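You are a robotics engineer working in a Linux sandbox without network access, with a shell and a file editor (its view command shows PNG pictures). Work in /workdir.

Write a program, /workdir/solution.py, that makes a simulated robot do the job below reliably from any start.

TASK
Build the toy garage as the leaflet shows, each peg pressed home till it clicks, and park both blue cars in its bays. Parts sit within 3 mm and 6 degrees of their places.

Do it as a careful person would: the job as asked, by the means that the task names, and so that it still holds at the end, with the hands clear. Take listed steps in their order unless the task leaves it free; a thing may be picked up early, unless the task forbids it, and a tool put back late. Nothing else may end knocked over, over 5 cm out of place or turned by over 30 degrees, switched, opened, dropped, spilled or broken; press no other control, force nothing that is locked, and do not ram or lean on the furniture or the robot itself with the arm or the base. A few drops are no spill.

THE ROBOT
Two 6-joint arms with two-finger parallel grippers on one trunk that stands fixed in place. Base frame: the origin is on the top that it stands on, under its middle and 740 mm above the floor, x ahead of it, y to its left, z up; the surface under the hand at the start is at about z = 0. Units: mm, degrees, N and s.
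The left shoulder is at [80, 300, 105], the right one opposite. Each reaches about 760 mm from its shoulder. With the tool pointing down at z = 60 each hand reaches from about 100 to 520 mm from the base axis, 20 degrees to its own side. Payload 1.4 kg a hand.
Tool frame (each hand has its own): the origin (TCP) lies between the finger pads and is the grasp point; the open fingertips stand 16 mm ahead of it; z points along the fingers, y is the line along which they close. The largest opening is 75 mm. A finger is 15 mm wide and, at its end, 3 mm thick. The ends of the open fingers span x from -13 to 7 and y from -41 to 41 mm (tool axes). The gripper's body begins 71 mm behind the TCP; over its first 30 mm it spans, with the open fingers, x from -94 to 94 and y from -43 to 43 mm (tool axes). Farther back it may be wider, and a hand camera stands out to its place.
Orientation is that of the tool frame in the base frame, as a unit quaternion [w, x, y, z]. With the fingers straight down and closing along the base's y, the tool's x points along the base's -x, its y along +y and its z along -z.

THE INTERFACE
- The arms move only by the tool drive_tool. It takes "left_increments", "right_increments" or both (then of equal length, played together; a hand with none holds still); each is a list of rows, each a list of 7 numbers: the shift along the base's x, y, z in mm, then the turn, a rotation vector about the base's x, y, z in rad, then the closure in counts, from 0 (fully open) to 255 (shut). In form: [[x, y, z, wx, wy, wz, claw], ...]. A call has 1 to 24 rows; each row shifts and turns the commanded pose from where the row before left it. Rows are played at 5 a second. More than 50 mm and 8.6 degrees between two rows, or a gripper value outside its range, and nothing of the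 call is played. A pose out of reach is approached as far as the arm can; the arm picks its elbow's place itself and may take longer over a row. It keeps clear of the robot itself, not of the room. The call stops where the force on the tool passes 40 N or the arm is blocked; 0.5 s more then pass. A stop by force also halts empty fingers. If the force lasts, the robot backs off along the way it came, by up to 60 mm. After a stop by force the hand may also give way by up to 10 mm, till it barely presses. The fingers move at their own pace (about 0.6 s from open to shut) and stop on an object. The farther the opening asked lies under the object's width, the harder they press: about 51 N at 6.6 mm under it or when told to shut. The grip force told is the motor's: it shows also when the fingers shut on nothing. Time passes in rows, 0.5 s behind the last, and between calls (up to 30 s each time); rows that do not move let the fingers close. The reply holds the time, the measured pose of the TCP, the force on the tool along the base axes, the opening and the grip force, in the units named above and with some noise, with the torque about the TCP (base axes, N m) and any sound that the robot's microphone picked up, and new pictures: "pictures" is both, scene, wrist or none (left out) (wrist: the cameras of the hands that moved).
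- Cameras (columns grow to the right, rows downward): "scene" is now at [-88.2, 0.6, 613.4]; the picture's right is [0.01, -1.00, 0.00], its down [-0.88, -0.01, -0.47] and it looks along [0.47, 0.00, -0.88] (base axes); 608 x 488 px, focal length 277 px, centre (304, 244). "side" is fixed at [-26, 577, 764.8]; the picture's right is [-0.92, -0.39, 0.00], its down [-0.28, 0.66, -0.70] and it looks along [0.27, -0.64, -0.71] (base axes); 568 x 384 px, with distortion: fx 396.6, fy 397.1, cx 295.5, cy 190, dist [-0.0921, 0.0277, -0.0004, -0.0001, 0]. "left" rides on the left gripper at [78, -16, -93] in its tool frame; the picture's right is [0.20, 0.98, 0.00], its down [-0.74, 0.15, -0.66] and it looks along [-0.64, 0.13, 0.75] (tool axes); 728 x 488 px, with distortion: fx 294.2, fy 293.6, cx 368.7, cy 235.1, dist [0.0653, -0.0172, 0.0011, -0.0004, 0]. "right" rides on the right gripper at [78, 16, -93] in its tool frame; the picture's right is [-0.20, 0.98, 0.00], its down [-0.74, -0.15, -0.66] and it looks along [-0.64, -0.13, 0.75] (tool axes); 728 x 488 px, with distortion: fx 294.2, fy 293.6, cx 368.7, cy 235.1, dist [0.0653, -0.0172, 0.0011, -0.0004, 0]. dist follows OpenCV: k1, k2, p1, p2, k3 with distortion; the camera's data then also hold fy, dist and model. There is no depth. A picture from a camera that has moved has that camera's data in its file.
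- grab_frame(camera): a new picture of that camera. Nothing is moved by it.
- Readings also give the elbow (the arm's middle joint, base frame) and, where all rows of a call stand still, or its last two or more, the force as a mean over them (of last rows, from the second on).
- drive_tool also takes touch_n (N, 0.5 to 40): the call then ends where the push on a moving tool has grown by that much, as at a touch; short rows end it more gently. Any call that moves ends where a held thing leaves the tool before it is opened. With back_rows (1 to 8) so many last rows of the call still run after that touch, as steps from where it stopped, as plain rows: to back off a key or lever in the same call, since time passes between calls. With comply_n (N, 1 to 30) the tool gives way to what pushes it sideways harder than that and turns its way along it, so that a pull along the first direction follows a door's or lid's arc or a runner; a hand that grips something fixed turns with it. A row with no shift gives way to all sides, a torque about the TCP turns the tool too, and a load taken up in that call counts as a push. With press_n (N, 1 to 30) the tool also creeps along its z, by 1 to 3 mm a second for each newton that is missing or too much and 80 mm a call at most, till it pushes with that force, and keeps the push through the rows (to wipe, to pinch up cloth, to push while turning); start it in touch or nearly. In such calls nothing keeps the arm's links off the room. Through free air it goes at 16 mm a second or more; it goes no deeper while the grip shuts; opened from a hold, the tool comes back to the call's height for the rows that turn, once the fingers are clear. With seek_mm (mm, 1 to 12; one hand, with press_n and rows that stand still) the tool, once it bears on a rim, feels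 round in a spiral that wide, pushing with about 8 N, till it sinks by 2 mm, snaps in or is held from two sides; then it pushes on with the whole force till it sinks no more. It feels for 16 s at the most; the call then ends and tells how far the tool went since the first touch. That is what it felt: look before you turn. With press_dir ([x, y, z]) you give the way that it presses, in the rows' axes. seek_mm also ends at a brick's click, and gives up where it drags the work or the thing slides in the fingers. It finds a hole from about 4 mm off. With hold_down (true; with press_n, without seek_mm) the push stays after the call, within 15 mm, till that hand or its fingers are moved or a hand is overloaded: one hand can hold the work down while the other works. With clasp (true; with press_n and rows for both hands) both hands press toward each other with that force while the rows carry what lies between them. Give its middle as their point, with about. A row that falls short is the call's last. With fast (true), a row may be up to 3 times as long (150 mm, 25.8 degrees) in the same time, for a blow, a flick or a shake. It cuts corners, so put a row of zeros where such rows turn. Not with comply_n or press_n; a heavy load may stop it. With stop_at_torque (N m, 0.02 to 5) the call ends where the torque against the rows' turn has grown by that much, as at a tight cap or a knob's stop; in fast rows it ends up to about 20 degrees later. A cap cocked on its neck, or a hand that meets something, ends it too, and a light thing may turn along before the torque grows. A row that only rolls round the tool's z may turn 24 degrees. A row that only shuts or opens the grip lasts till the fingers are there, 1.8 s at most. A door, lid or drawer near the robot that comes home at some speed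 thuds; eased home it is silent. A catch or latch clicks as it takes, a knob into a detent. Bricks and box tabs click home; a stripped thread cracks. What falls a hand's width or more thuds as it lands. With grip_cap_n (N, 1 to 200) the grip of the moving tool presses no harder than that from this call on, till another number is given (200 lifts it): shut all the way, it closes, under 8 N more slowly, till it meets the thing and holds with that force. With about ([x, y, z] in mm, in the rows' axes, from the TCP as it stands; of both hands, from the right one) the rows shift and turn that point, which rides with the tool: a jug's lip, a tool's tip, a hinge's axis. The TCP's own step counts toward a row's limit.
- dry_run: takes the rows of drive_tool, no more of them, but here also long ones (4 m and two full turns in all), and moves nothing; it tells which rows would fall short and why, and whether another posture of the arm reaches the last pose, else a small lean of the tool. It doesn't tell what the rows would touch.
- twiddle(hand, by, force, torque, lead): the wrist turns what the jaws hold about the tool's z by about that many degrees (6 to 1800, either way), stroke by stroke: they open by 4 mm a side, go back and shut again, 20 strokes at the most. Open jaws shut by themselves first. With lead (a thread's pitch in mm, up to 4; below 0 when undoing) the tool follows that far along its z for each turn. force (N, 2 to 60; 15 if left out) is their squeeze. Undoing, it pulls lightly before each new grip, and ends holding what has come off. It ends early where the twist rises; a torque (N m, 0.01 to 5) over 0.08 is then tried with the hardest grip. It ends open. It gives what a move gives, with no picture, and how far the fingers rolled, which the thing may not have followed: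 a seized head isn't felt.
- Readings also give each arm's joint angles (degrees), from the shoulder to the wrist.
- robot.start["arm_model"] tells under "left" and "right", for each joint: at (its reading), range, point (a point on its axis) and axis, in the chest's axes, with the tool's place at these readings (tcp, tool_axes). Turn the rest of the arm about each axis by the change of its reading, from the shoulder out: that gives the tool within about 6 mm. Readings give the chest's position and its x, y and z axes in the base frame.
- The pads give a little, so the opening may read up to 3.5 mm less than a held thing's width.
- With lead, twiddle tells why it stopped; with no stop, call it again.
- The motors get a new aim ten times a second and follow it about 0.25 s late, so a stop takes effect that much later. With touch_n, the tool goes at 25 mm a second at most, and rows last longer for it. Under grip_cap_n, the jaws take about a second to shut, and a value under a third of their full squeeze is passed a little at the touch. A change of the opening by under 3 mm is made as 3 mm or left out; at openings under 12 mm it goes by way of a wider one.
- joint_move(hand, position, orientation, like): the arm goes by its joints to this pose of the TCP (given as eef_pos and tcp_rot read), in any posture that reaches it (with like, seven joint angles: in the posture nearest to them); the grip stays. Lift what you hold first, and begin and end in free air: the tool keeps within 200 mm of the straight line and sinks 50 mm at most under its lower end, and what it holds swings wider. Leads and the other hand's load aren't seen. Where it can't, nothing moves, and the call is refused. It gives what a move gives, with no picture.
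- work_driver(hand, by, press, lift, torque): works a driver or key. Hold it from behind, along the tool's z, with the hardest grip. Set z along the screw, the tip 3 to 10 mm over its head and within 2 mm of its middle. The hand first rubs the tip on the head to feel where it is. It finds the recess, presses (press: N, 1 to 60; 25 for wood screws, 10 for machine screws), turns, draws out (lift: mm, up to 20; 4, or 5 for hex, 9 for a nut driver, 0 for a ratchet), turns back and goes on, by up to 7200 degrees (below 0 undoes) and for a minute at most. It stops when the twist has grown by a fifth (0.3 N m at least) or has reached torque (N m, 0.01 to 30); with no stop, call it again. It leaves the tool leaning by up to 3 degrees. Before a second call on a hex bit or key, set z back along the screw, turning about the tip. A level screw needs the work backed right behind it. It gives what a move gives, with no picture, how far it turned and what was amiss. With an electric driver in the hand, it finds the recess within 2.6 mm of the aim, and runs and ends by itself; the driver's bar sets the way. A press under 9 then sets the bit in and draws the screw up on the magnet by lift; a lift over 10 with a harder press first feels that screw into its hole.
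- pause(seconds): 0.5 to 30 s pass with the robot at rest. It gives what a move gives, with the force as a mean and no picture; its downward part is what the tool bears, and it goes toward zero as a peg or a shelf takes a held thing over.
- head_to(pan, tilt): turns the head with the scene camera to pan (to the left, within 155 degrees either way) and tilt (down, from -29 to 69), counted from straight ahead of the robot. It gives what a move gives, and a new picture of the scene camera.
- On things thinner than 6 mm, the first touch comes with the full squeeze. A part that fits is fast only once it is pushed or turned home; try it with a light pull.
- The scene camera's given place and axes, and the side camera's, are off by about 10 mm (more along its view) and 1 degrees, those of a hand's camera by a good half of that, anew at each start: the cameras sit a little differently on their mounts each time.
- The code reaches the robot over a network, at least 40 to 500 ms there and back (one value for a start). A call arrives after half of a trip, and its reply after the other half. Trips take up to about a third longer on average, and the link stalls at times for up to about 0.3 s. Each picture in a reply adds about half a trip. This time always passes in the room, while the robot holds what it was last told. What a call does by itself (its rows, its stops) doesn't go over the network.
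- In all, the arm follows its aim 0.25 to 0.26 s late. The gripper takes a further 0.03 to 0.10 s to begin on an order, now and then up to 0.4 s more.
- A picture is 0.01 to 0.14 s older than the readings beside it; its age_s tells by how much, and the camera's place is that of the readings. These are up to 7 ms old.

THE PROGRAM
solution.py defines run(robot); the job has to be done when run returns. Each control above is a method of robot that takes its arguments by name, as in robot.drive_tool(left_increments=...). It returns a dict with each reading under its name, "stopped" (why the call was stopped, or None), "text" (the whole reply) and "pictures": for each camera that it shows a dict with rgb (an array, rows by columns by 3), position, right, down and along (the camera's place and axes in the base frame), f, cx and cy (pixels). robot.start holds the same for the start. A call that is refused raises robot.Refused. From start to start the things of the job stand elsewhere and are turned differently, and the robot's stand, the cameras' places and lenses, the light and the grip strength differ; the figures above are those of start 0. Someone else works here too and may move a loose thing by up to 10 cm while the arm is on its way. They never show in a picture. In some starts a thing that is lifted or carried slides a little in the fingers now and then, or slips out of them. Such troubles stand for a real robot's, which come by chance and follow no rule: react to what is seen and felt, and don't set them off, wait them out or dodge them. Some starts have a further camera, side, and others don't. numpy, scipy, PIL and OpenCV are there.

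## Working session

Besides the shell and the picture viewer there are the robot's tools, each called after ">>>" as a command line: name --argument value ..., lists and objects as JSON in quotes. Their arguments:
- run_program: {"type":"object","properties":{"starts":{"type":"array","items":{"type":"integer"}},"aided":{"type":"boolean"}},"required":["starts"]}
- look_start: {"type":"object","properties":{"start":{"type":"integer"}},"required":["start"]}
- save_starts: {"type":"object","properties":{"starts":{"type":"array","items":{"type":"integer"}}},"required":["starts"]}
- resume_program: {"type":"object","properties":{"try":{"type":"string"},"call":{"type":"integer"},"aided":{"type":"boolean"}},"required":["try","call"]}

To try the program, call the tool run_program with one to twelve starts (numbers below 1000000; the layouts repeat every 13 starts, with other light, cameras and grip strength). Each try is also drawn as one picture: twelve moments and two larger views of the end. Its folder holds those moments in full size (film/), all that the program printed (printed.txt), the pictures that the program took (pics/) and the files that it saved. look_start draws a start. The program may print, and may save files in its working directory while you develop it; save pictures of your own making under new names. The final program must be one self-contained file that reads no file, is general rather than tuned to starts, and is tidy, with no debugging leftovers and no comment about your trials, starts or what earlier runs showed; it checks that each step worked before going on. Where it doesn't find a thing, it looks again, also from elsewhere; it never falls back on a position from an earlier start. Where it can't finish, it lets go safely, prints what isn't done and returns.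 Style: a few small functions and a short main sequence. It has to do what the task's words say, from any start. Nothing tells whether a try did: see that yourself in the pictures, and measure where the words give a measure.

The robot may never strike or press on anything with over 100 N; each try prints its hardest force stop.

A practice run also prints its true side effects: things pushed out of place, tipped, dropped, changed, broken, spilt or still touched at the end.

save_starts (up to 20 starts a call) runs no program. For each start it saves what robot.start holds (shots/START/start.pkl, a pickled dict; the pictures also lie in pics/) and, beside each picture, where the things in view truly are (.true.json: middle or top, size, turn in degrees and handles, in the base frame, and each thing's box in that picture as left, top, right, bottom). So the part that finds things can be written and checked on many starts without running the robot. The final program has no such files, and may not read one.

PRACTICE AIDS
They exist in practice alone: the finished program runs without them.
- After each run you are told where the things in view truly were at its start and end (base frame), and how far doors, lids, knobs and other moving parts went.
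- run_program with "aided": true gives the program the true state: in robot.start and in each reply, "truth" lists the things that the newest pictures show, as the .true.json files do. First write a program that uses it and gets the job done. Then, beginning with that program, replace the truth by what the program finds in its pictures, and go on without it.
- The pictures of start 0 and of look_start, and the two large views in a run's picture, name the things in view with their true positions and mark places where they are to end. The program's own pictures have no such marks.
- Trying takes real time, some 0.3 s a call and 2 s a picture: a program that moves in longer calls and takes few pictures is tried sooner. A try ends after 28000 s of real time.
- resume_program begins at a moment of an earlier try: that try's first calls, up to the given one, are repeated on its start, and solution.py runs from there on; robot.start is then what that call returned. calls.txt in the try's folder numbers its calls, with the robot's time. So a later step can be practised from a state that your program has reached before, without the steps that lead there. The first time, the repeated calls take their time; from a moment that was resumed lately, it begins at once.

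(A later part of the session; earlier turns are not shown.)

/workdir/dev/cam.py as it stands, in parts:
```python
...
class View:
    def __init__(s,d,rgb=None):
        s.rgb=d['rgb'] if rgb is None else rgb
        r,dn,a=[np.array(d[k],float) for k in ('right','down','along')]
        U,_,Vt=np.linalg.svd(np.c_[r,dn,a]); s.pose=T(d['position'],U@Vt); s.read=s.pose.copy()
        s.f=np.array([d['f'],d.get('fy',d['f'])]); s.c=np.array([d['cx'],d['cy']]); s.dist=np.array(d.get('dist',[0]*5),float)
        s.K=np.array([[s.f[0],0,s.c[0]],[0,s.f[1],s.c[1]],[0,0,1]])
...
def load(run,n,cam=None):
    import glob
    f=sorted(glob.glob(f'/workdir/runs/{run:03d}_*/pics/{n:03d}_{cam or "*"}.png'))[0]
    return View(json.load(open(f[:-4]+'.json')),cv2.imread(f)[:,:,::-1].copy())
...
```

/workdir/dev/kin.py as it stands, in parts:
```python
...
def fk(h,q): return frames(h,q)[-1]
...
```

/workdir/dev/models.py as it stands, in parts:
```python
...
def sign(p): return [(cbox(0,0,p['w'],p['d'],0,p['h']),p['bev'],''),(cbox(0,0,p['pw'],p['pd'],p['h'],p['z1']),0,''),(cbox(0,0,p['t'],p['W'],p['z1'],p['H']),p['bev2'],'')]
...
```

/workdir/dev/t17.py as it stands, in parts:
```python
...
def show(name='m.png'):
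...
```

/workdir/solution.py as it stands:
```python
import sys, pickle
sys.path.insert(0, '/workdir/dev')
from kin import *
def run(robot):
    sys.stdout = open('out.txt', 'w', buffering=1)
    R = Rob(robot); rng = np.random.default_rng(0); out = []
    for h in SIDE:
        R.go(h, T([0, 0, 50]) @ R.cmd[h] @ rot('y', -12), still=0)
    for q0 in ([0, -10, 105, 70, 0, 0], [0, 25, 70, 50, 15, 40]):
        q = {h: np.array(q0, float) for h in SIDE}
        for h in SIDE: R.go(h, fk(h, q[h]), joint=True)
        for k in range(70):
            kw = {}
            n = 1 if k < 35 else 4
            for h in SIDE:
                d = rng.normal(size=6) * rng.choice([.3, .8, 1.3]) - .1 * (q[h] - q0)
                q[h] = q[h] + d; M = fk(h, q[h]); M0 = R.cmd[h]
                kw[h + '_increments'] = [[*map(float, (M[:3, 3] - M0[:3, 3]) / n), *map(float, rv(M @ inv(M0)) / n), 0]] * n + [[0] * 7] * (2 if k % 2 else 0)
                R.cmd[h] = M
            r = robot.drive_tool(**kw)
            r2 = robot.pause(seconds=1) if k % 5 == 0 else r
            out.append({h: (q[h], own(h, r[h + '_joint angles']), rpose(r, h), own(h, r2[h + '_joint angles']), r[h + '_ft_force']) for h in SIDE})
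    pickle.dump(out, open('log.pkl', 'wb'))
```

View /workdir/tmp/m.png

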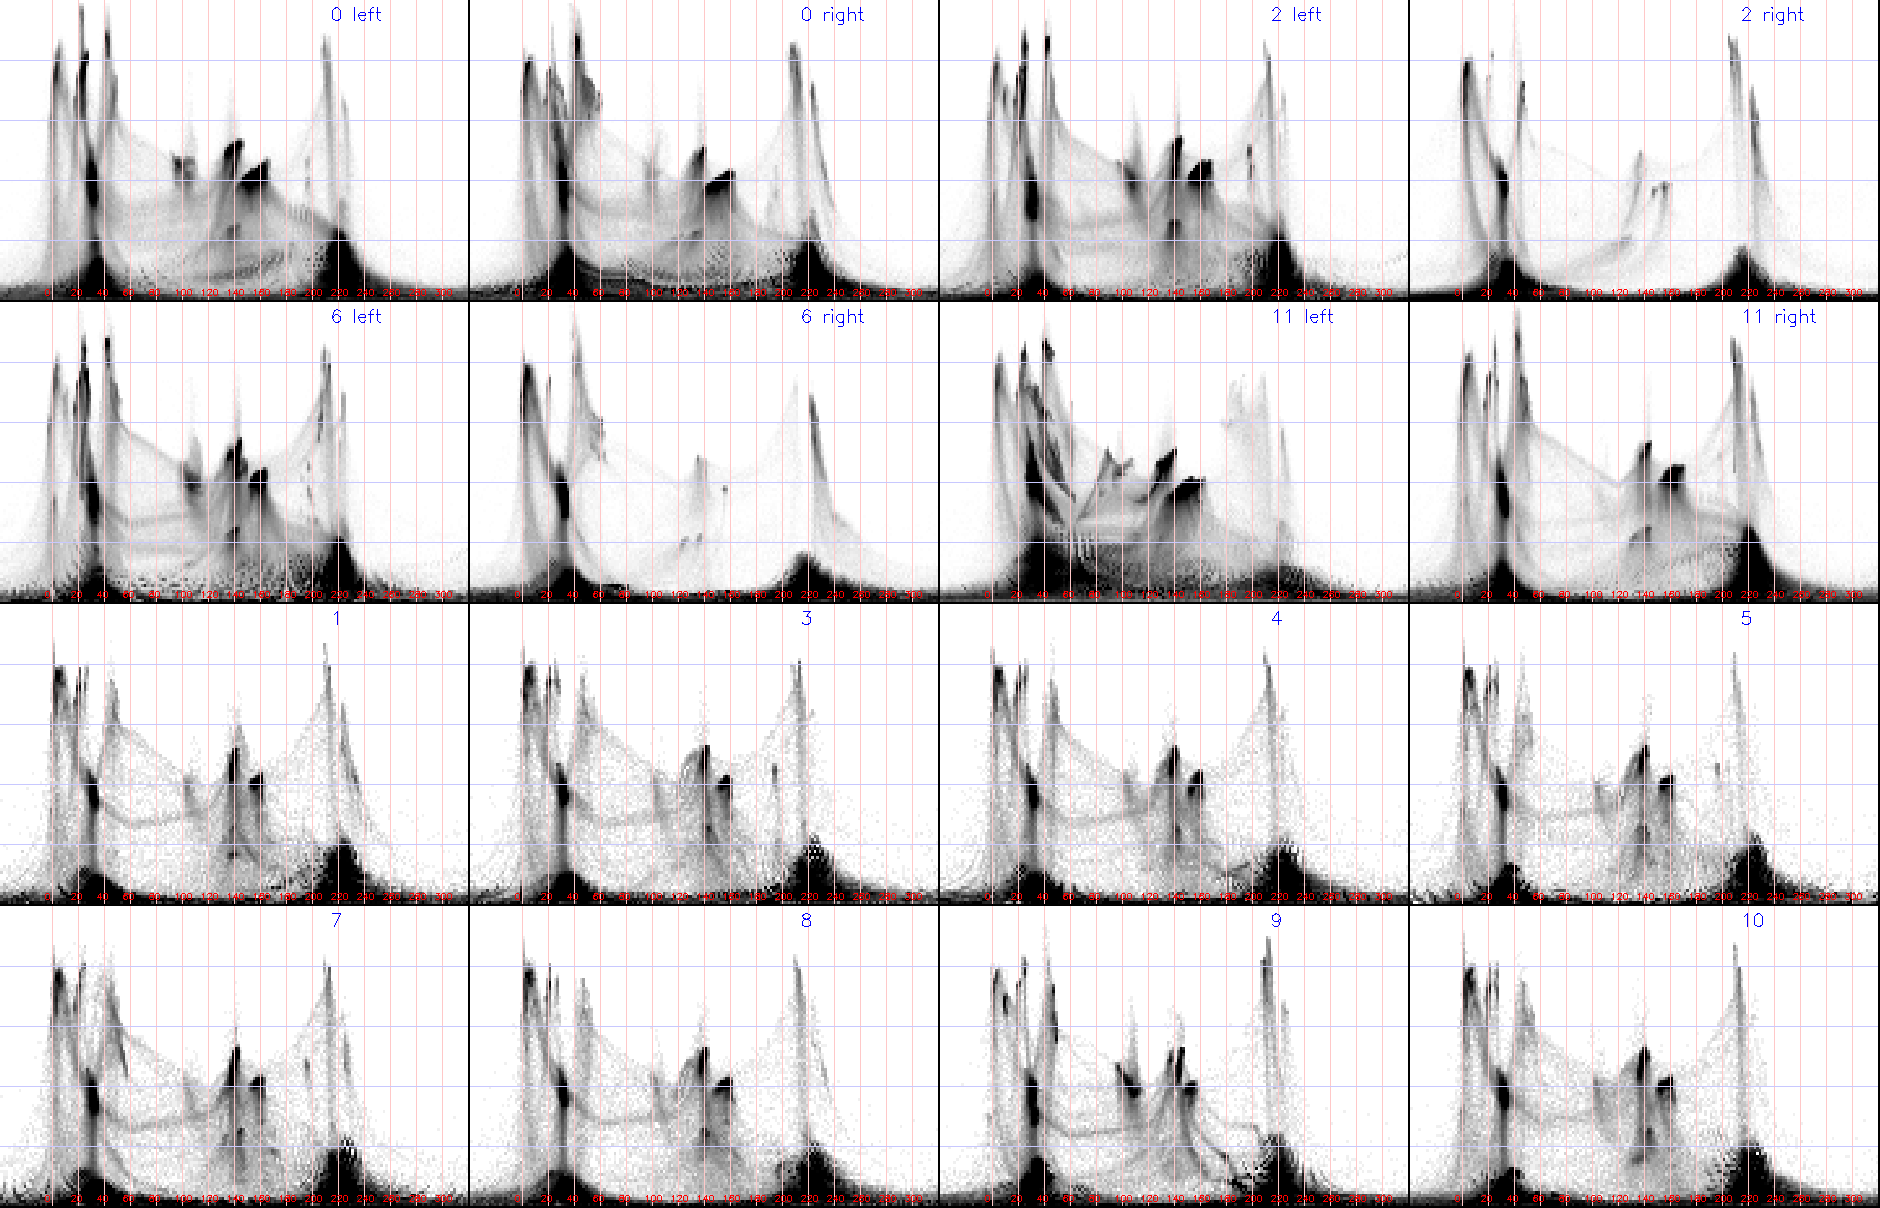

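```bash
mkdir -p /workdir/src && cd /workdir/src && cat > a_geom.py <<'E'
"""Builds the toy garage as its leaflet shows, with two soft arms and their hand cameras."""
import cv2
import numpy as np
from scipy.spatial import ConvexHull
from scipy.spatial.transform import Rotation

X, Y, Z = 0, 1, 2
EYE = np.eye(4)


class Trouble(Exception):
    """A step did not work out."""


# ---------------------------------------------------------------- poses (4 x 4, mm and degrees, also in stacks)

def shift(x, y=0.0, z=0.0):
    pose = np.tile(EYE, np.broadcast(x, y, z).shape + (1, 1))
    pose[..., X, 3], pose[..., Y, 3], pose[..., Z, 3] = x, y, z
    return pose


def turn(axis, degrees):
    angle, i, j = np.radians(degrees), (axis + 1) % 3, (axis + 2) % 3
    pose = np.tile(EYE, np.shape(angle) + (1, 1))
    pose[..., i, i] = pose[..., j, j] = np.cos(angle)
    pose[..., j, i], pose[..., i, j] = np.sin(angle), -np.sin(angle)
    return pose


def twist(six):
    """The pose given by a shift and a rotation vector."""
    six = np.asarray(six, float)
    pose = shift(six[..., 0], six[..., 1], six[..., 2])
    pose[..., :3, :3] = Rotation.from_rotvec(np.radians(six[..., 3:])).as_matrix()
    return pose


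def rotvec(pose):
    return np.degrees(Rotation.from_matrix(pose[..., :3, :3]).as_rotvec())


def inv(pose):
    return np.linalg.inv(pose)


def apply(pose, points):
    points = np.asarray(points, float)
    moved = np.atleast_2d(points) @ np.swapaxes(pose[..., :3, :3], -1, -2) + pose[..., None, :3, 3]
    return moved[..., 0, :] if points.ndim == 1 else moved


def norm(vectors):
    return np.linalg.norm(vectors, axis=-1)


def unit(vectors):
    return vectors / (norm(vectors)[..., None] + 1e-12)


def adjoint(pose):
    """Maps a small twist in the axes of a pose to the same motion about the origin (turn in rad)."""
    rot, rad = pose[:3, :3], np.radians(1)
    return np.block([[rot, np.cross(pose[:3, 3], rot.T).T * rad], [np.zeros((3, 3)), rot * rad]])


def between(start, end, shares):
    """Poses on the straight way from start to end."""
    poses = twist(np.outer(shares, np.r_[0, 0, 0, rotvec(end @ inv(start))])) @ start
    poses[:, :3, 3] = start[:3, 3] + np.outer(shares, end[:3, 3] - start[:3, 3])
    return poses


def raised(pose, height):
    return shift(0, 0, height) @ pose


E
cat > b_parts.py <<'E'
# ---------------------------------------------------------------- the kit, as convex solids (origin: middle of the foot)

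RED, ORANGE, YELLOW, GREEN, BLUE, LIGHT, DARK, GREY = range(8)


def block(length, width, low, high, x=0, y=0):
    return [(x + i * length / 2, y + j * width / 2, z) for i in (-1, 1) for j in (-1, 1) for z in (low, high)]


def lathe(profile, x=0, y=0):
    return [(x + r * np.cos(a), y + r * np.sin(a), z) for r, z in profile for a in np.arange(16) * np.pi / 8]


def prism(side, width, y=0):
    return [(x, y + j * width / 2, z) for x, z in side for j in (-1, 1)]


def peg(length, width, low, high, x, y):
    return block(length, width, low, high - 2, x, y) + block(length - 2.2, width - 2.2, low, high, x, y), GREY, 0


def paint(length, width, z, x, y, colour=LIGHT):
    return block(length, width, z, z + 0.1, x, y), colour, 0


class Solids:
    """A union of convex bodies."""

    def __init__(self, bodies):
        planes = [np.unique(ConvexHull(body).equations.round(5) + 0.0, axis=0) for body in bodies]
        self.first = np.cumsum([0] + [len(p) for p in planes[:-1]])
        self.planes = np.concatenate(planes).astype(np.float32)

    def distance(self, points):
        """How far the points lie outside, or less."""
        heights = points.astype(np.float32) @ self.planes[:, :3].T + self.planes[:, 3]
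        return np.maximum.reduceat(heights, self.first, axis=-1).min(-1)

    def hides(self, points, eye):
        rate = (points - eye) @ self.planes[:, :3].T
        share = -(self.planes[:, :3] @ eye + self.planes[:, 3] + 0.05) / np.where(abs(rate) < 1e-9, 1e-9, rate)
        enters = np.maximum.reduceat(np.where(rate < 0, share, -9), self.first, axis=1)
        leaves = np.minimum.reduceat(np.where(rate < 0, 9, share), self.first, axis=1)
        return ((enters < leaves) & (enters < 0.999) & (leaves > 0)).any(1)


def edge_samples(corners, step):
    """Points along the edges of a convex body: place, direction and the two faces' normals."""
    hull, samples, walked = ConvexHull(corners), [], step / 2
    for i, neighbours in enumerate(hull.neighbors):
        for j in neighbours[neighbours > i]:
            faces = hull.equations[[i, j], :3]
            if faces[0] @ faces[1] < 0.9999:
                a, b = hull.points[np.intersect1d(hull.simplices[i], hull.simplices[j])]
                length = norm(b - a)
                for s in np.arange(walked % step, length, step):
                    if length < 4 or 0.8 < s < length - 0.8:
                        samples.append([a + (b - a) * s / length, (b - a) / length, *faces])
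                walked -= length
    return np.reshape(samples, (-1, 4, 3))


class Shape:
    """One kind of part.

    bodies: (corners, colour, radius of the edges); symmetry: turns about z that leave it as it is;
    rests: directions that can point down; key: a point within its first body;
    grips: (point, closing axis, width); step: spacing of the edge samples.
    """

    def __init__(self, name, bodies, key, grips=(), symmetry=1, rests=(), step=2.0, bulk=None):
        self.name, self.key, self.grips, self.step = name, np.array(key, float), grips, step
        self.turns = turn(Z, np.arange(symmetry) * 360 / symmetry)
        thick = [np.ptp(corners, axis=0).min() > 0.2 for corners, _, _ in bodies]
        solid = [body for body, is_thick in zip(bodies, thick) if is_thick]
        self.solids = Solids([corners for corners, _, _ in solid])
        self.corners = np.concatenate([corners for corners, _, _ in solid])
        low, high = self.corners.min(0), self.corners.max(0)
        self.size, self.centre, self.tint = high - low, (low + high) / 2, bodies[0][1]
        self.radius = norm(self.corners - self.centre).max()
        self.bulk = Solids(bulk or [block(*self.size[:2], 0, high[Z])])
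        self.rests = [self.resting(down) for down in [(0, 0, -1), *rests]]
        samples = [edge_samples(corners, step) for corners, _, _ in bodies]
        body = np.repeat(np.arange(len(bodies)), [len(s) for s in samples])
        samples = np.concatenate(samples)
        keep = np.random.default_rng(0).permutation(np.flatnonzero(self.solids.distance(samples[:, 0]) > -0.2))
        self.points, self.along, self.face1, self.face2 = samples[keep].transpose(1, 0, 2)
        self.colour, self.bevel = (np.array([b[k] for b in bodies])[body[keep]] for k in (1, 2))
        self.painted = ~np.array(thick)[body[keep]]
        self.outward = unit(self.face1 + self.face2)
        self.seam = np.zeros(len(keep), bool)
        for corners, colour, _ in solid:
            self.seam |= (self.colour == colour) & (Solids([corners]).distance(self.points + self.outward * 0.5) < 0.1)

    def resting(self, down):
        """The pose in which it rests on z = 0 with that direction down, its key point over the origin."""
        down = unit(np.array(down, float))
        axis = unit(np.cross(down, [0, 0, -1])) if abs(down[Z]) < 1 - 1e-6 else np.array([1, 0, 0])
        pose = twist(np.r_[0, 0, 0, axis * np.degrees(np.arccos(-down[Z]))])
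        key = apply(pose, self.key)
        return shift(-key[X], -key[Y], -apply(pose, self.corners)[:, Z].min()) @ pose


BOTH = (-1, 1)
WEDGE = [(-60.3, 0), (60.3, 0), (60.3, 5.7), (-60.3, 82)]
WHEEL = [(6.5 * np.cos(a), 6.5 + 6.5 * np.sin(a)) for a in np.arange(16) * np.pi / 8]
BASE_PEGS = [*[peg(10, 10, 14, 24, x, 68 * s) for x in (-122, 0) for s in BOTH],
             peg(11, 5, 14, 23, -85, 0), peg(11, 5, 14, 23, -37, 0), peg(24, 10, 14, 23, 45.4, 0)]
DECK_PEGS = [peg(5, 11, 6, 15, -62, 0), *[peg(7, 7, 6, 15, -62, 41 * s) for s in BOTH],
             *[peg(30, 3.5, 6, 14, 0, 73 * s) for s in BOTH]]

BASE = Shape('base', [(block(280, 170, 0, 14), DARK, 1.5), paint(123.5, 34.4, 14, -69.7, 0), *BASE_PEGS,
                      *[paint(17.2, 3.7, 14, 29.45 * k - 120.3, 52.8 * s) for k in range(9) for s in BOTH]],
             key=(80, 0, 12), step=4, bulk=[block(280, 170, 0, 14)] + [p[0] for p in BASE_PEGS])
DECK = Shape('deck', [(block(150, 164, 0, 6), GREEN, 1), (block(56, 10, 6, 21.7), LIGHT, 1), *DECK_PEGS,
                      *[(lathe([(4.7, 6), (4.7, 6.1)], 61 * i, 68 * j), GREY, 0) for i in BOTH for j in BOTH],
                      *[paint(76, 1.4, 6, 0, 34 * i + 20.4 * j) for i in BOTH for j in BOTH],
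                      *[paint(1.4, 42, 6, 37.65 * j, 34 * i) for i in BOTH for j in BOTH]],
             key=(52, 0, 5), grips=[((0, 0, 14), Y, 10)], step=4,
             bulk=[block(150, 164, 0, 6), block(56, 10, 6, 22)] + [p[0] for p in DECK_PEGS])
RAMP = Shape('ramp', [(prism([*WEDGE[:2], (60.3, 1), (-60.3, 75.5)], 47.6), ORANGE, 0),
                      *[(prism(WEDGE, 3, 22.5 * s), ORANGE, 0) for s in BOTH]],
             key=(-25, 0, 25), grips=[((-30, 0, 30), Y, 48)], step=3, bulk=[prism(WEDGE, 48)],
             rests=[(0, 1, 0), (0, -1, 0), (-1, 0, 0), (76.3, 0, 120.6)])
PILLAR = Shape('pillar', [(block(18, 18, 0, 70), RED, 1), (lathe([(3.8, 70), (3.8, 80.6), (3.1, 82)]), RED, 0)],
               key=(0, 0, 35), grips=[((0, 0, 40), Y, 18)], symmetry=4, rests=[(0, 1, 0)])
PUMP = Shape('pump', [(block(22.8, 15.9, 39, 45), RED, 1.8), (block(22, 15, 0, 39), LIGHT, 1.5),
                      *[(block(3, 3.9, 14, 32, 12.1 * s), DARK, 1.2) for s in BOTH],
                      *[(block(14, 0.1, 24.8, 34, 0, 7.55 * s), DARK, 0) for s in BOTH]],
             key=(0, 0, 42), grips=[((0, 0, 25), Y, 15)], symmetry=2,
             rests=[(0, 1, -0.01), (1, 0, -0.17), (0, 0, 1)], step=1.5)
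LAMP = Shape('lamp', [(block(13.8, 13.8, 0, 18), DARK, 0.7), (lathe([(3.8, 18), (2.9, 52.4)]), DARK, 0),
                      (lathe([(4.1, 52.4), (7.55, 57.6), (7.55, 63.5), (3.1, 67.5)]), LIGHT, 0)],
             key=(0, 0, 9), grips=[((0, 0, 10), Y, 14)], symmetry=4, rests=[(0, 1, -0.01)], step=1.5)
SIGN = Shape('sign', [(block(4, 28, 35.2, 63), BLUE, 0.8), (block(13, 19, 0, 15.7), BLUE, 0.8),
                      (block(3.6, 5.8, 15.7, 35.2), GREY, 0)],
             key=(0, 10, 49), grips=[((0, 0, 10), X, 13)], symmetry=2, rests=[(1, 0, 0.095), (0, 1, -0.13)], step=1.5)
RAIL = Shape('railing', [(block(40, 9, 0, 11), YELLOW, 0.5), (block(90, 8.6, 19.2, 24), YELLOW, 0.5),
                         *[(block(6, 8.6, 11, 19.2, 14 * s), YELLOW, 0.5) for s in BOTH],
                         *[(block(6, 8.6, 0, 19.2, 42.1 * s), YELLOW, 0.5) for s in BOTH]],
             key=(0, 0, 5.5), grips=[((0, 0, 12), Y, 9)], symmetry=2, rests=[(0, 1, 0), (0, 0, 1)])
CAR = Shape('car', [(prism([(-33, 4), (33, 4), (33, 17), (-13.8, 17.4), (-33, 14)], 29.3), BLUE, 2),
                    (prism([(-11, 17), (25, 17), (13, 25), (-4, 25)], 23.8), DARK, 1),
                    (block(19, 25.2, 25, 26, 4.4), YELLOW, 0.4),
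                    *[(prism([(x + 20.1 * i, z) for x, z in WHEEL], 4, 14 * j), DARK, 0.5) for i in BOTH for j in BOTH]],
            key=(-22, 0, 11), grips=[((0, 0, 12), Y, 29)], rests=[(0, 1, 0), (0, -1, 0), (0, 0, 1)])


class Part:
    """A thing on the table. While an arm holds it, grip is its pose in that tool's frame."""

    def __init__(self, shape, pose):
        self.shape, self.rest = shape, pose
        self.holder = self.grip = self.seat = None

    @property
    def pose(self):
        return self.holder.tool @ self.grip if self.holder else self.rest

    @property
    def centre(self):
        return apply(self.pose, self.shape.centre)


E
cat > c_arm.py <<'E'
# ---------------------------------------------------------------- the arms

JOINT_AXES = (Z, Y, Y, Y, Z, X)
LINKS = [EYE, shift(20, 0, 105), shift(0, 0, 264) @ turn(Y, -90), shift(245, 0, 60), shift(74), EYE]
FLANGE = shift(166.3, 0, -44) @ turn(Y, 90)
JOINT_LOW, JOINT_HIGH = np.array([[-145, -85, 28, -85, -84, -114], [145, 112, 170, 85, 84, 114]])
BACKLASH = np.array([0.15, 0, 0, 0, 0, 0.1])
FRICTION = np.array([0.4, 1.1, 0.85, 0.85, 0.7, 0.7])  # how far a joint rests behind its command
CAMERA_TURN = {1: (-34.34, -27.99, 74.71), -1: (-29.5, -36.21, 96.8)}


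def chain(root, q):
    """The frames of the six joints and of the tool."""
    frames = [root]
    for k, (link, axis) in enumerate(zip(LINKS, JOINT_AXES)):
        frames.append(frames[-1] @ link @ turn(axis, q[..., k]))
    return frames[1:] + [frames[-1] @ FLANGE]


def unchain(root, tool):
    """The joint angles for a pose of the tool; NaN where the arm is too short."""
    tool = inv(root) @ tool
    x, z = tool[..., :3, X], tool[..., :3, Z]
    wrist = tool[..., :3, 3] - 44 * x - 166.3 * z
    swing = np.arctan2(wrist[..., Y], wrist[..., X])
    cos, sin = np.cos(swing), np.sin(swing)
    sideways = np.arcsin(np.clip(cos * z[..., Y] - sin * z[..., X], -1, 1))
    pitch = np.arctan2(-z[..., Z], cos * z[..., X] + sin * z[..., Y])
    out, up = norm(wrist[..., :2]) - 20 - 74 * np.cos(pitch), wrist[..., Z] - 105 + 74 * np.sin(pitch)
    forearm = np.hypot(245, 60)
    bend = (out ** 2 + up ** 2 - 264 ** 2 - forearm ** 2) / (2 * 264 * forearm)
    bend = np.arccos(np.where(abs(bend) <= 1, bend, np.nan))
    shoulder = np.arctan2(out, up) - np.arctan2(forearm * np.sin(bend), 264 + forearm * np.cos(bend))
    elbow = bend + np.arctan2(60, 245)
    across = np.stack([-sin * np.cos(pitch), cos * np.cos(pitch), 0 * pitch], -1)
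    upward = np.stack([cos * np.sin(pitch), sin * np.sin(pitch), np.cos(pitch)], -1)
    roll = np.arctan2((np.cross(upward, z) * x).sum(-1), -(upward * x).sum(-1))
    return np.degrees(np.stack([swing, shoulder, elbow, pitch + np.pi / 2 - shoulder - elbow, sideways, roll], -1))


def slack_of(q):
    """Degrees left to the nearest joint limit; negative where there is no such posture."""
    return np.nan_to_num(np.minimum(q - JOINT_LOW, JOINT_HIGH - q), nan=-99).min(-1)


class Arm:
    """One arm. Joint angles are those it reads; poses are true ones, as far as its errors are known.

    errors: the twist of its foot, the offsets of its joints and the twist of its camera about the TCP.
    """

    def __init__(self, robot, name, side):
        self.robot, self.name, self.side = robot, name, side
        self.foot = shift(60, 300 * side, 0)
        self.mount = twist([78, -16 * side, -93, *CAMERA_TURN[side]])
        self.errors, self.claw, self.load, self.lagging = np.zeros(18), 0, None, None
        self.take(robot.start)
        self.aim = self.q

    def take(self, reply):
        """Notes the readings of a reply."""
        a, s = reply[self.name + '_joint angles'], -self.side
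        pose = chain(self.foot, np.array([s * a[0], a[1], a[3], a[4], s * (90 - a[5]), s * a[6]]))[-1]
        told = shift(*reply[self.name + '_eef_pos'])
        told[:3, :3] = Rotation.from_quat(np.roll(reply[self.name + '_tcp_rot'], -1)).as_matrix()
        told[:3, :3] = between(pose, told, [0.5])[0, :3, :3]
        self.q = unchain(self.foot, told)
        self.lagging = np.clip(self.q if self.lagging is None else self.lagging, self.q - BACKLASH, self.q + BACKLASH)
        self.gap, self.force = reply[self.name + '_gripper_width'], np.array(reply[self.name + '_ft_force'])
        self.reply = reply

    def frames(self, q):
        return chain(self.foot @ twist(self.errors[:6]), q + self.errors[6:12])

    def solve(self, tool):
        return unchain(self.foot @ twist(self.errors[:6]), tool) - self.errors[6:12]

    @property
    def tool(self):
        return self.frames(self.lagging)[-1]

    @property
    def camera(self):
        """The camera's pose in the tool's frame."""
        return twist(self.errors[12:]) @ self.mount

    def rows(self, postures, pace):
        """Rows of at most pace mm that take the command through these postures."""
        way = [self.aim]
        for q in postures:
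            poses = chain(self.foot, np.linspace(way[-1], q, 9))[-1]
            far = norm(np.diff(poses[:, :3, 3], axis=0)).max() / pace
            turned = norm(rotvec(poses[1:] @ inv(poses[:-1]))).max() / min(7.5, pace / 3)
            way += list(np.linspace(way[-1], q, int(8 * max(far, turned)) + 2)[1:])
        poses = chain(self.foot, np.array(way))[-1]
        self.aim = way[-1]
        return np.c_[np.diff(poses[:, :3, 3], axis=0), np.radians(rotvec(poses[1:] @ inv(poses[:-1])))]

    def drive(self, postures=(), pace=35, still=1, **options):
        """Moves through the postures, then stands still for some rows. Returns why it was stopped, or None."""
        rows = self.rows(postures, pace) if len(postures) else np.zeros((0, 6))
        rows = [[*map(float, row), int(self.claw)] for row in np.r_[rows, np.zeros((still, 6))]]
        for k in range(0, len(rows), 24):
            reply = self.robot.drive_tool(**{self.name + '_increments': rows[k:k + 24]}, **options)
            self.take(reply)
            stop = reply['stopped'] or next((key for key in reply if 'out of reach' in key), None)
            if stop:
                self.aim = self.q
                return stop
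        return None

    def open(self, gap, still=3):
        self.claw = np.clip(round(255 - gap * 3.37), 0, 255)
        self.drive(still=still)

    def line(self, tool, pace=12, **options):
        """Moves straight to a pose, each joint's command leading by what its friction takes."""
        start = self.tool
        count = int(max(norm(tool[:3, 3] - start[:3, 3]) / pace, norm(rotvec(tool @ inv(start))) / 4)) + 1
        way = self.solve(between(start, tool, np.arange(count + 1) / count))
        if slack_of(way).min() < -3:
            raise Trouble(f'the {self.name} arm cannot reach so far')
        lead = (FRICTION + BACKLASH) * np.clip(np.diff(way, axis=0) * count / 0.15, -1, 1)
        return self.drive(way[1:] + lead, pace=35, **options)

    def look(self):
        return View(self.robot.grab_frame(camera=self.name)['pictures'][self.name], self)


E
cat > d_view.py <<'E'
# ---------------------------------------------------------------- pictures

# The outline of a finger as the hand's camera sees it: up its outer front edge, down its inner back edge.
FINGER = np.array([(6.7, 23.3, -50), (6.8, 17.3, -36), (6.75, 10.2, -19), (6.7, 7.6, -12.8), (6.5, 6.9, -8.4),
                   (6.5, 5.4, 0), (6.7, 2.75, 13.8), (6.2, 2.05, 15.5), (5.8, 0, 14.8), (-4.4, 0, 14.7),
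                   (-16.7, 0, 1.25), (-24.8, 0.55, -7.8), (-40.9, 1.65, -25.7), (-55.3, 2.65, -41.6)])


def band(value, a, b, c, d):
    return np.clip(np.minimum((value - a) / (b - a), (d - value) / (d - c)), 0, 1)


def colour_maps(rgb):
    """How well each pixel goes with each of the kit's colours (0 to 255), whatever the light."""
    some = rgb[::4, ::4].reshape(-1, 3).astype(np.float32)
    pale = some[(some.min(1) > 0.7 * some.max(1)) & (some.max(1) > 120)]
    white = np.percentile(pale, 70, axis=0) if len(pale) > 300 else np.full(3, 200)
    smooth = cv2.GaussianBlur(rgb, (0, 0), 0.8).astype(np.float32) / white.astype(np.float32)
    hue, strength, value = cv2.split(cv2.cvtColor(smooth, cv2.COLOR_RGB2HSV))
    hue = np.where(hue > 320, hue - 360, hue)
    lit = band(value, 0.12, 0.22, 8, 9)
    maps = [band(hue, -30, -15, 11, 18) * band(strength, 0.3, 0.5, 2, 3) * lit,
            band(hue, 11, 17, 33, 42) * band(strength, 0.5, 0.62, 2, 3) * lit,
            band(hue, 33, 39, 62, 75) * band(strength, 0.42, 0.56, 2, 3) * lit,
            band(hue, 105, 122, 147, 158) * band(strength, 0.2, 0.35, 2, 3) * lit,
            band(hue, 185, 198, 235, 255) * band(strength, 0.28, 0.45, 2, 3) * lit,
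            band(value, 0.42, 0.62, 8, 9) * band(strength, -2, -1, 0.22, 0.33),
            band(value, -2, -1, 0.48, 0.68) * band(strength * value, -2, -1, 0.12, 0.2), 0 * hue]
    return np.stack([(255 * m).astype(np.uint8) for m in maps])


class View:
    """A picture with the place it was taken from. slack: the twist by which the tool was off its reckoned pose."""

    def __init__(self, picture, arm=None):
        self.rgb, self.arm, self.slack = picture['rgb'], arm, np.zeros(6)
        self.focal = np.array([picture['f'], picture.get('fy', picture['f'])], np.float32)
        self.middle = np.array([picture['cx'], picture['cy']], np.float32)
        self.distortion = np.array(picture.get('dist', np.zeros(5)), np.float32)
        self.colours = colour_maps(self.rgb)
        self.free = np.zeros(self.rgb.shape[:2], np.uint8)
        self.free[5:-5, 5:-5] = 1
        if arm:
            self.q, self.gap = arm.lagging, arm.gap
            self.place()
            self.mask_fingers()
        else:
            self.pose = shift(*picture['position'])
            self.pose[:3, :3] = np.c_[picture['right'], picture['down'], picture['along']]

    def place(self):
        self.tool = self.arm.frames(self.q)[-1] @ twist(self.slack)
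        self.pose = self.tool @ self.arm.camera

    def pixel(self, points):
        """Where points given in the camera's axes show."""
        depth = np.maximum(points[..., Z], 1)
        x, y = points[..., X] / depth, points[..., Y] / depth
        k1, k2, p1, p2, _ = self.distortion
        r = np.minimum(x * x + y * y, 3)
        gain = 1 + r * (k1 + r * k2) + 2 * (p1 * y + p2 * x)
        return np.stack([x * gain + p2 * r, y * gain + p1 * r], -1) * self.focal + self.middle

    def index(self, points):
        """Row and column for points in the camera's axes; what is out of view lands on the border."""
        pixels = self.pixel(points) + 0.5
        return (np.clip(pixels[..., 1], 0, self.free.shape[0] - 1).astype(np.int32),
                np.clip(pixels[..., 0], 0, self.free.shape[1] - 1).astype(np.int32))

    def shows(self, points):
        return self.free[self.index(apply(inv(self.pose), points))] > 0

    def cover(self, points):
        """Takes the convex outline of points in the camera's axes out of the free area."""
        outline = cv2.convexHull(np.clip(self.pixel(points), -3000, 3000).round().astype(np.int32))
        cv2.fillConvexPoly(self.free, outline, 0)
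        cv2.polylines(self.free, [outline], True, 0, 5)

    def mask_fingers(self):
        to_camera = inv(self.arm.camera)
        self.free[5:-5, 5:-5] = 1
        root = np.array([(6.7, 3, -70), (6.7, 25, -70), (-65, 3, -55)])
        for points in (FINGER[3:12], np.r_[FINGER[:4], FINGER[11:], [(6.7, 0.5, -8)], root]):
            for side in BOTH:
                self.cover(apply(to_camera, (points + [0, self.gap / 2, 0]) * [1, side, 1]))
        self.cover(apply(to_camera, block(100, 190, -75, -58, -42)))

    def sees(self, part):
        """The part's pose in the camera's axes."""
        return inv(self.arm.camera) @ part.grip if self.arm and part.holder is self.arm else inv(self.pose) @ part.pose

    def profiles(self, image, pixels, normals, steps):
        spots = (pixels[:, None] + normals[:, None] * steps[:, None]).astype(np.float32)
        return cv2.remap(image, spots[..., 0], spots[..., 1], cv2.INTER_LINEAR).astype(np.float32)

    def edges(self, pixels, normals, colours, reach):
        """How far along its normal the edge lies for each sample, and how clear it is (0 to 1)."""
        steps, sideways = np.arange(-reach - 1.5, reach + 1.6, 0.5), normals @ [[0, -1], [1, 0]]
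        shades = sum(self.profiles(self.rgb, pixels + k * sideways, normals, steps) for k in (-1, 0, 1)) / 3
        slope = norm(shades[:, 3:] - shades[:, :-3])
        fading = np.zeros_like(slope)
        for colour in np.unique(colours):
            own = self.profiles(self.colours[colour], pixels[colours == colour], normals[colours == colour], steps)
            fading[colours == colour] = (own[:, :-3] - own[:, 3:]) / 255
        steps, before, here, after = steps[1:-3] + 0.75, slope[:, :-2], slope[:, 1:-1], slope[:, 2:]
        merit = np.sqrt(here) * np.clip(1 + 4 * fading[:, 1:-1], 0, 2) * np.exp(-(steps / reach) ** 2)
        merit *= (here > before) & (here >= after) & (here > 7)
        best = np.arange(len(pixels)), merit.argmax(1)
        fine = 0.25 * (before - after)[best] / np.minimum((before - 2 * here + after)[best], -1e-3)
        return steps[best[1]] + np.clip(fine, -0.5, 0.5), np.minimum(1, here[best] / 45) * (merit[best] > 0)


def visible_edges(view, part, others=()):
    """The part's edge samples that the view shows: points and directions in the camera's axes, pointing so
    that the part lies on their left; their colours; and whether they are on an outline."""
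    shape, pose = part.shape, view.sees(part)
    eye = inv(pose)[:3, 3]
    sight = unit(eye - shape.points)
    facing1, facing2 = (shape.face1 * sight).sum(1), (shape.face2 * sight).sum(1)
    fold, outline = (shape.face1 * shape.face2).sum(1), facing1 * facing2 < 0
    across = unit(np.cross(shape.along, sight))
    flip = np.sign((across * shape.outward).sum(1))[:, None]
    bulge = np.where(outline[:, None], across * flip, shape.outward)
    points = apply(pose, shape.points + shape.bevel[:, None] * (bulge - (shape.face1 + shape.face2) / (1 + fold[:, None])))
    crease = (np.minimum(facing1, facing2) > 0.15) & (fold < 0.8) & ~shape.painted
    k = np.flatnonzero((outline | crease) & ~shape.seam & (view.free[view.index(points)] > 0))
    k = k[~shape.solids.hides(shape.points[k], eye)]
    for other in others:
        local = inv(view.sees(other))
        ray = unit(apply(pose, shape.centre))
        near = norm(np.cross(apply(view.sees(other), other.shape.centre), ray)) < other.shape.radius + shape.radius
        if other is not part and near and len(k):
            k = k[~other.shape.solids.hides(apply(local, points[k]), local[:3, 3])]
    return points[k], (shape.along * flip)[k] @ pose[:3, :3].T, np.where(outline, shape.colour, GREY)[k], outline[k]


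class Sighting:
    """The edges found in one view near where a part's edges are expected."""

    def __init__(self, view, part, others, reach):
        self.view, self.part, self.count = view, part, 0
        points, along, colours, outline = visible_edges(view, part, others)
        if len(points) >= 8:
            pixels = view.pixel(points)
            self.normals = unit(view.pixel(points + 0.1 * along) - pixels) @ [[0, 1], [-1, 0]]
            offsets, clear = view.edges(pixels, self.normals, colours, reach)
            self.points, self.found = apply(inv(view.sees(part)), points), pixels + self.normals * offsets[:, None]
            self.weights = clear * np.where(outline, 1, 0.4) * min(1, 60 / len(points)) / 0.3 ** 2
            self.count, self.hits = outline.sum(), (outline & (clear > 0) & (abs(offsets) < 1)).sum()

    def equations(self, tolerance):
        """Misses in pixels, their weights, and their change with a motion of the part about the world's origin."""
        view = self.view
        points = apply(view.sees(self.part), self.points)
        misses = ((view.pixel(points) - self.found) * self.normals).sum(1)
        slopes = np.stack([((view.pixel(points + 0.01 * e) - self.found) * self.normals).sum(1) - misses
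                           for e in np.eye(3)], 1) / 0.01 @ view.pose[:3, :3].T
        weights = self.weights / (1 + (misses / tolerance) ** 2) ** 1.5
        return misses, weights, np.c_[slopes, np.cross(apply(view.pose, points), slopes)]


SLACK = np.array([0.6, 0.6, 0.6, 0.15, 0.15, 0.15])
ARM_ERRORS = np.array([12, 12, 12, 1, 1, 0.01, 1.5, 1.5, 2, 4, 3, 4, 0.2, 0.2, 0.3, 0.15, 0.15, 0.15])


def adjust(views, doubts, others=(), reaches=(4, 2.5, 2), arms=()):
    """Fits parts, and the errors of the given arms, to the edges in the views.

    doubts gives each part's spread as a twist about its middle, in the world's axes or, if it is held, the tool's.
    Returns for each part the share of its outline that was found, and the number of samples looked for.
    """
    blocks = {**{view: SLACK for view in views}, **doubts, **{arm: ARM_ERRORS for arm in arms}}
    ends = np.cumsum([len(spread) for spread in blocks.values()])
    slot = {thing: np.arange(end - len(blocks[thing]), end) for thing, end in zip(blocks, ends)}
    prior = np.concatenate(list(blocks.values())).astype(float) ** -2
    state = np.concatenate([v.slack for v in views] + [np.zeros(6 * len(doubts))] + [arm.errors for arm in arms])
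    first = {part: part.grip if part.holder else part.rest for part in doubts}
    pivot = {part: shift(*apply(first[part], part.shape.centre)) for part in doubts}

    def motions(view, part):
        carried = part.holder is view.arm
        frame = view.tool if carried else part.holder.tool if part.holder else EYE
        links = {part: adjoint(frame @ pivot[part] @ shift(*state[slot[part]][:3]))}
        if not carried:
            links[view] = -adjoint(view.tool)
            if view.arm in arms:
                joints = [adjoint(f)[:, 3 + axis] for f, axis in zip(view.arm.frames(view.q), JOINT_AXES)]
                links[view.arm] = np.c_[-adjoint(view.arm.foot), -np.array(joints).T, links[view]]
        return np.concatenate([slot[thing] for thing in links]), np.hstack(list(links.values()))

    for reach in reaches:
        sightings = [s for s in (Sighting(v, p, others, reach) for v in views for p in doubts) if s.count]
        for tolerance in (reach / 2, reach / 3, max(reach / 5, 0.5)):
            matrix, pull = np.diag(prior), prior * state
            for sighting in sightings:
                misses, weights, slopes = sighting.equations(tolerance)
                k, links = motions(sighting.view, sighting.part)
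                matrix[np.ix_(k, k)] += links.T @ (slopes.T * weights @ slopes) @ links
                pull[k] += links.T @ (slopes.T * weights @ misses)
            state = state - np.linalg.solve(matrix, pull)
            for arm in arms:
                arm.errors = state[slot[arm]]
            for view in views:
                view.slack = state[slot[view]]
                view.place()
            for part in doubts:
                setattr(part, 'grip' if part.holder else 'rest',
                        pivot[part] @ twist(state[slot[part]]) @ inv(pivot[part]) @ first[part])
    tally = {part: np.sum([(s.hits, s.count) for s in sightings if s.part is part] + [(0, 0)], 0) for part in doubts}
    return {part: (hits / max(count, 1), count) for part, (hits, count) in tally.items()}


def find_camera(arm, views):
    """Finds how the camera sits on its mount, from the outline of the open fingers."""
    along = np.concatenate([k + (np.arange(n) + 0.5) / n for k, n in enumerate([8, 8, 3, 3, 4, 5, 3, 3, 2, 4, 4, 6, 5])])
    sides = np.repeat(BOTH, len(along))[:, None]
    points, ahead = ((np.tile(np.stack([np.interp(t, range(len(FINGER)), c) for c in FINGER.T], 1), (2, 1))
                      + [0, views[0].gap / 2, 0]) * np.c_[sides ** 2, sides, sides ** 2] for t in (along, along + 0.01))
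    lens, nominal, spread = views[0], arm.mount, np.array([8, 8, 8, 0.5, 0.5, 0.5])

    def project(six, what=points):
        return lens.pixel(apply(inv(nominal @ twist(six)), what))

    normals = unit(project(np.zeros(6), ahead) - project(np.zeros(6))) @ [[0, 1], [-1, 0]] * sides
    tries = np.mgrid[-14:15:2, -14:15:2, -24:25:3, :1, :1, :1].reshape(6, -1).T
    shade = np.clip(np.mean([view.rgb.max(2) for view in views], 0), 70, 130).astype(np.float32)
    spots = project(tries).astype(np.float32)
    outside, inside = (cv2.remap(shade, spots + np.float32(k * normals), None, cv2.INTER_LINEAR) for k in (4, -4))
    six = tries[(outside - inside).mean(1).argmax()].astype(float)
    for reach in (8, 6, 4, 3, 2, 2):
        pixels = project(six)
        offsets, clear = np.hstack([view.edges(pixels, normals, np.full(len(pixels), DARK), reach) for view in views])
        slopes = np.tile(np.stack([((project(six + 0.01 * e) - pixels) * normals).sum(1) / 0.01 for e in np.eye(6)], 1),
                         (len(views), 1))
        change = np.zeros(6)
        for tolerance in (reach / 2, reach / 3, reach / 5):
            weighted = slopes.T * clear / (1 + ((slopes @ change - offsets) / tolerance) ** 2) ** 1.5
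            change = np.linalg.solve(weighted @ slopes + np.diag(spread ** -2.0), weighted @ offsets - six / spread ** 2)
        six += change
    if ((abs(offsets) < 1) & (clear > 0)).mean() < 0.5:
        raise Trouble(f'the {arm.name} camera does not show its fingers')
    arm.mount = nominal @ twist(six)
    for view in views:
        view.place()
        view.mask_fingers()


E
cd /workdir && cat > build.py <<'E'
import glob,sys
src=''.join(open(f).read() for f in sorted(glob.glob('/workdir/src/?_*.py')))
open('/workdir/dev/core.py','w').write(src)
if len(sys.argv)>1: open('/workdir/solution.py','w').write(src.rstrip()+'\n')
E
python build.py && cd dev && cat > dv.py <<'E'
import os; os.environ['OMP_NUM_THREADS']='1'; os.environ['OPENBLAS_NUM_THREADS']='1'
import pickle, time, json, sys
from core import *
import core
cv2.setNumThreads(1)
np.set_printoptions(precision=2, suppress=True, linewidth=190)
def save(f,im): cv2.imwrite(f if '/' in f else '/workdir/tmp/'+f,np.ascontiguousarray(im[:,:,::-1]))
def grid(ims,c):
    H=max(i.shape[0] for i in ims);W=max(i.shape[1] for i in ims)
    ims=[cv2.copyMakeBorder(i,0,H-i.shape[0]+2,0,W-i.shape[1]+2,0) for i in ims]
    while len(ims)%c: ims.append(ims[0]*0)
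    return np.vstack([np.hstack(ims[k:k+c]) for k in range(0,len(ims),c)])
def draw(v,parts,k=1,mask=True):
    im=v.rgb.copy()
    if mask: im[(v.free==0)]=im[(v.free==0)]//2+np.array([40,0,40],np.uint8)
    im=cv2.resize(im,None,fx=k,fy=k,interpolation=cv2.INTER_CUBIC)
    for p in parts:
        pts,al,col,out=visible_edges(v,p,parts)
        for u,o in zip(v.pixel(pts),out): cv2.circle(im,tuple(np.round((u+.5)*k-.5).astype(int)),int(k>1.5),(0,255,255) if o else (255,0,255),-1)
    return im
class Fake:
    def __init__(s,r): s.start=r
KINDS={'garage base':BASE,'parking deck':DECK,'mini coupe':CAR,'fuel pump':PUMP,'pillar':PILLAR,'garage ramp':RAMP,'lamp post':LAMP,'parking sign':SIGN,'railing':RAIL}
def truth_part(t,sg=1):
    S=KINDS[t['name']]; return Part(S,shift(*t['centre'])@turn(Z,t['yaw'])@turn(X,sg*t['tilt'])@shift(*-S.centre))
def six(M): return np.r_[M[:3,3],rotvec(M)]
E
cat > u1.py <<'E'
from dv import *
import kin
q=np.random.default_rng(0).uniform(JOINT_LOW,JOINT_HIGH,(5,6))*.5+[0,0,50,0,0,0]
f=shift(60,300,0); M=chain(f,q)[-1]; print(abs(M[0]-kin.fk('left',q[0])).max(), (unchain(f,M)-q))
log=pickle.load(open('../runs/005_start0/log.pkl','rb'))
V,CF,NOM=pickle.load(open('../tmp/fing.pkl','rb'))
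for h,s in (('left',1),('right',-1)):
    L=[r for r in log if r.get('hand')==h and h in r.get('pictures',{})]
    a=Arm(Fake(L[0]),h,s); vs=[]; t=time.time()
    for r in L[:6]: a.take(r); vs.append(View(r['pictures'][h],a))
    print(time.time()-t); find_camera(a,vs); print(time.time()-t,six(a.mount),six(CF[0,h]))
for S in KINDS.values(): print(S.name,len(S.points),S.seam.sum(),S.size,len(S.solids.planes))
v=vs[0]; pal=np.array([(255,0,0),(255,128,0),(255,255,0),(0,200,0),(0,0,255),(255,255,255),(60,60,120),(0,0,0)])
a.take(L[-6]); v2=View(L[-6]['pictures'][h],a); a.take(L[-2]); v3=View(L[-2]['pictures'][h],a)
save('m.png',grid([draw(x,[]) for x in (v,v2,v3)]+[np.clip(np.tensordot(x.colours/255.,pal,(0,0)),0,255).astype(np.uint8) for x in (v,v2,v3)],3))
E
python u1.py
```

```text
5.684341886080802e-14 [[ 0.  0. -0.  0. -0. -0.]
 [ 0. -0.  0.  0.  0.  0.]
 [ 0.  0. -0. -0. -0. -0.]
 [-0.  0. -0.  0.  0.  0.]
 [ 0. -0.  0.  0. -0.  0.]]
0.09837913513183594Traceback (most recent call last):
  File "/workdir/dev/u1.py", line 11, in <module>
    print(time.time()-t); find_camera(a,vs); print(time.time()-t,six(a.mount),six(CF[0,h]))
                          ~~~~~~~~~~~^^^^^^
  File "/workdir/dev/core.py", line 602, in find_camera
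    offsets, clear = np.hstack([view.edges(pixels, normals, np.full(len(pixels), DARK), reach) for view in views])
                                ~~~~~~~~~~^^^^^^^^^^^^^^^^^^^^^^^^^^^^^^^^^^^^^^^^^^^^^^^^^^^^
  File "/workdir/dev/core.py", line 476, in edges
    merit = np.sqrt(here) * np.clip(1 + 4 * fading[:, 1:-1], 0, 2) * np.exp(-(steps / reach) ** 2)
            ~~~~~~~~~~~~~~~~~~~~~~~~~~~~~~~~~~~~~~~~~~~~~~~~~~~~~~~^~~~~~~~~~~~~~~~~~~~~~~~~~~~~~~
ValueError: operands could not be broadcast together with shapes (116,34) (35,) 
```

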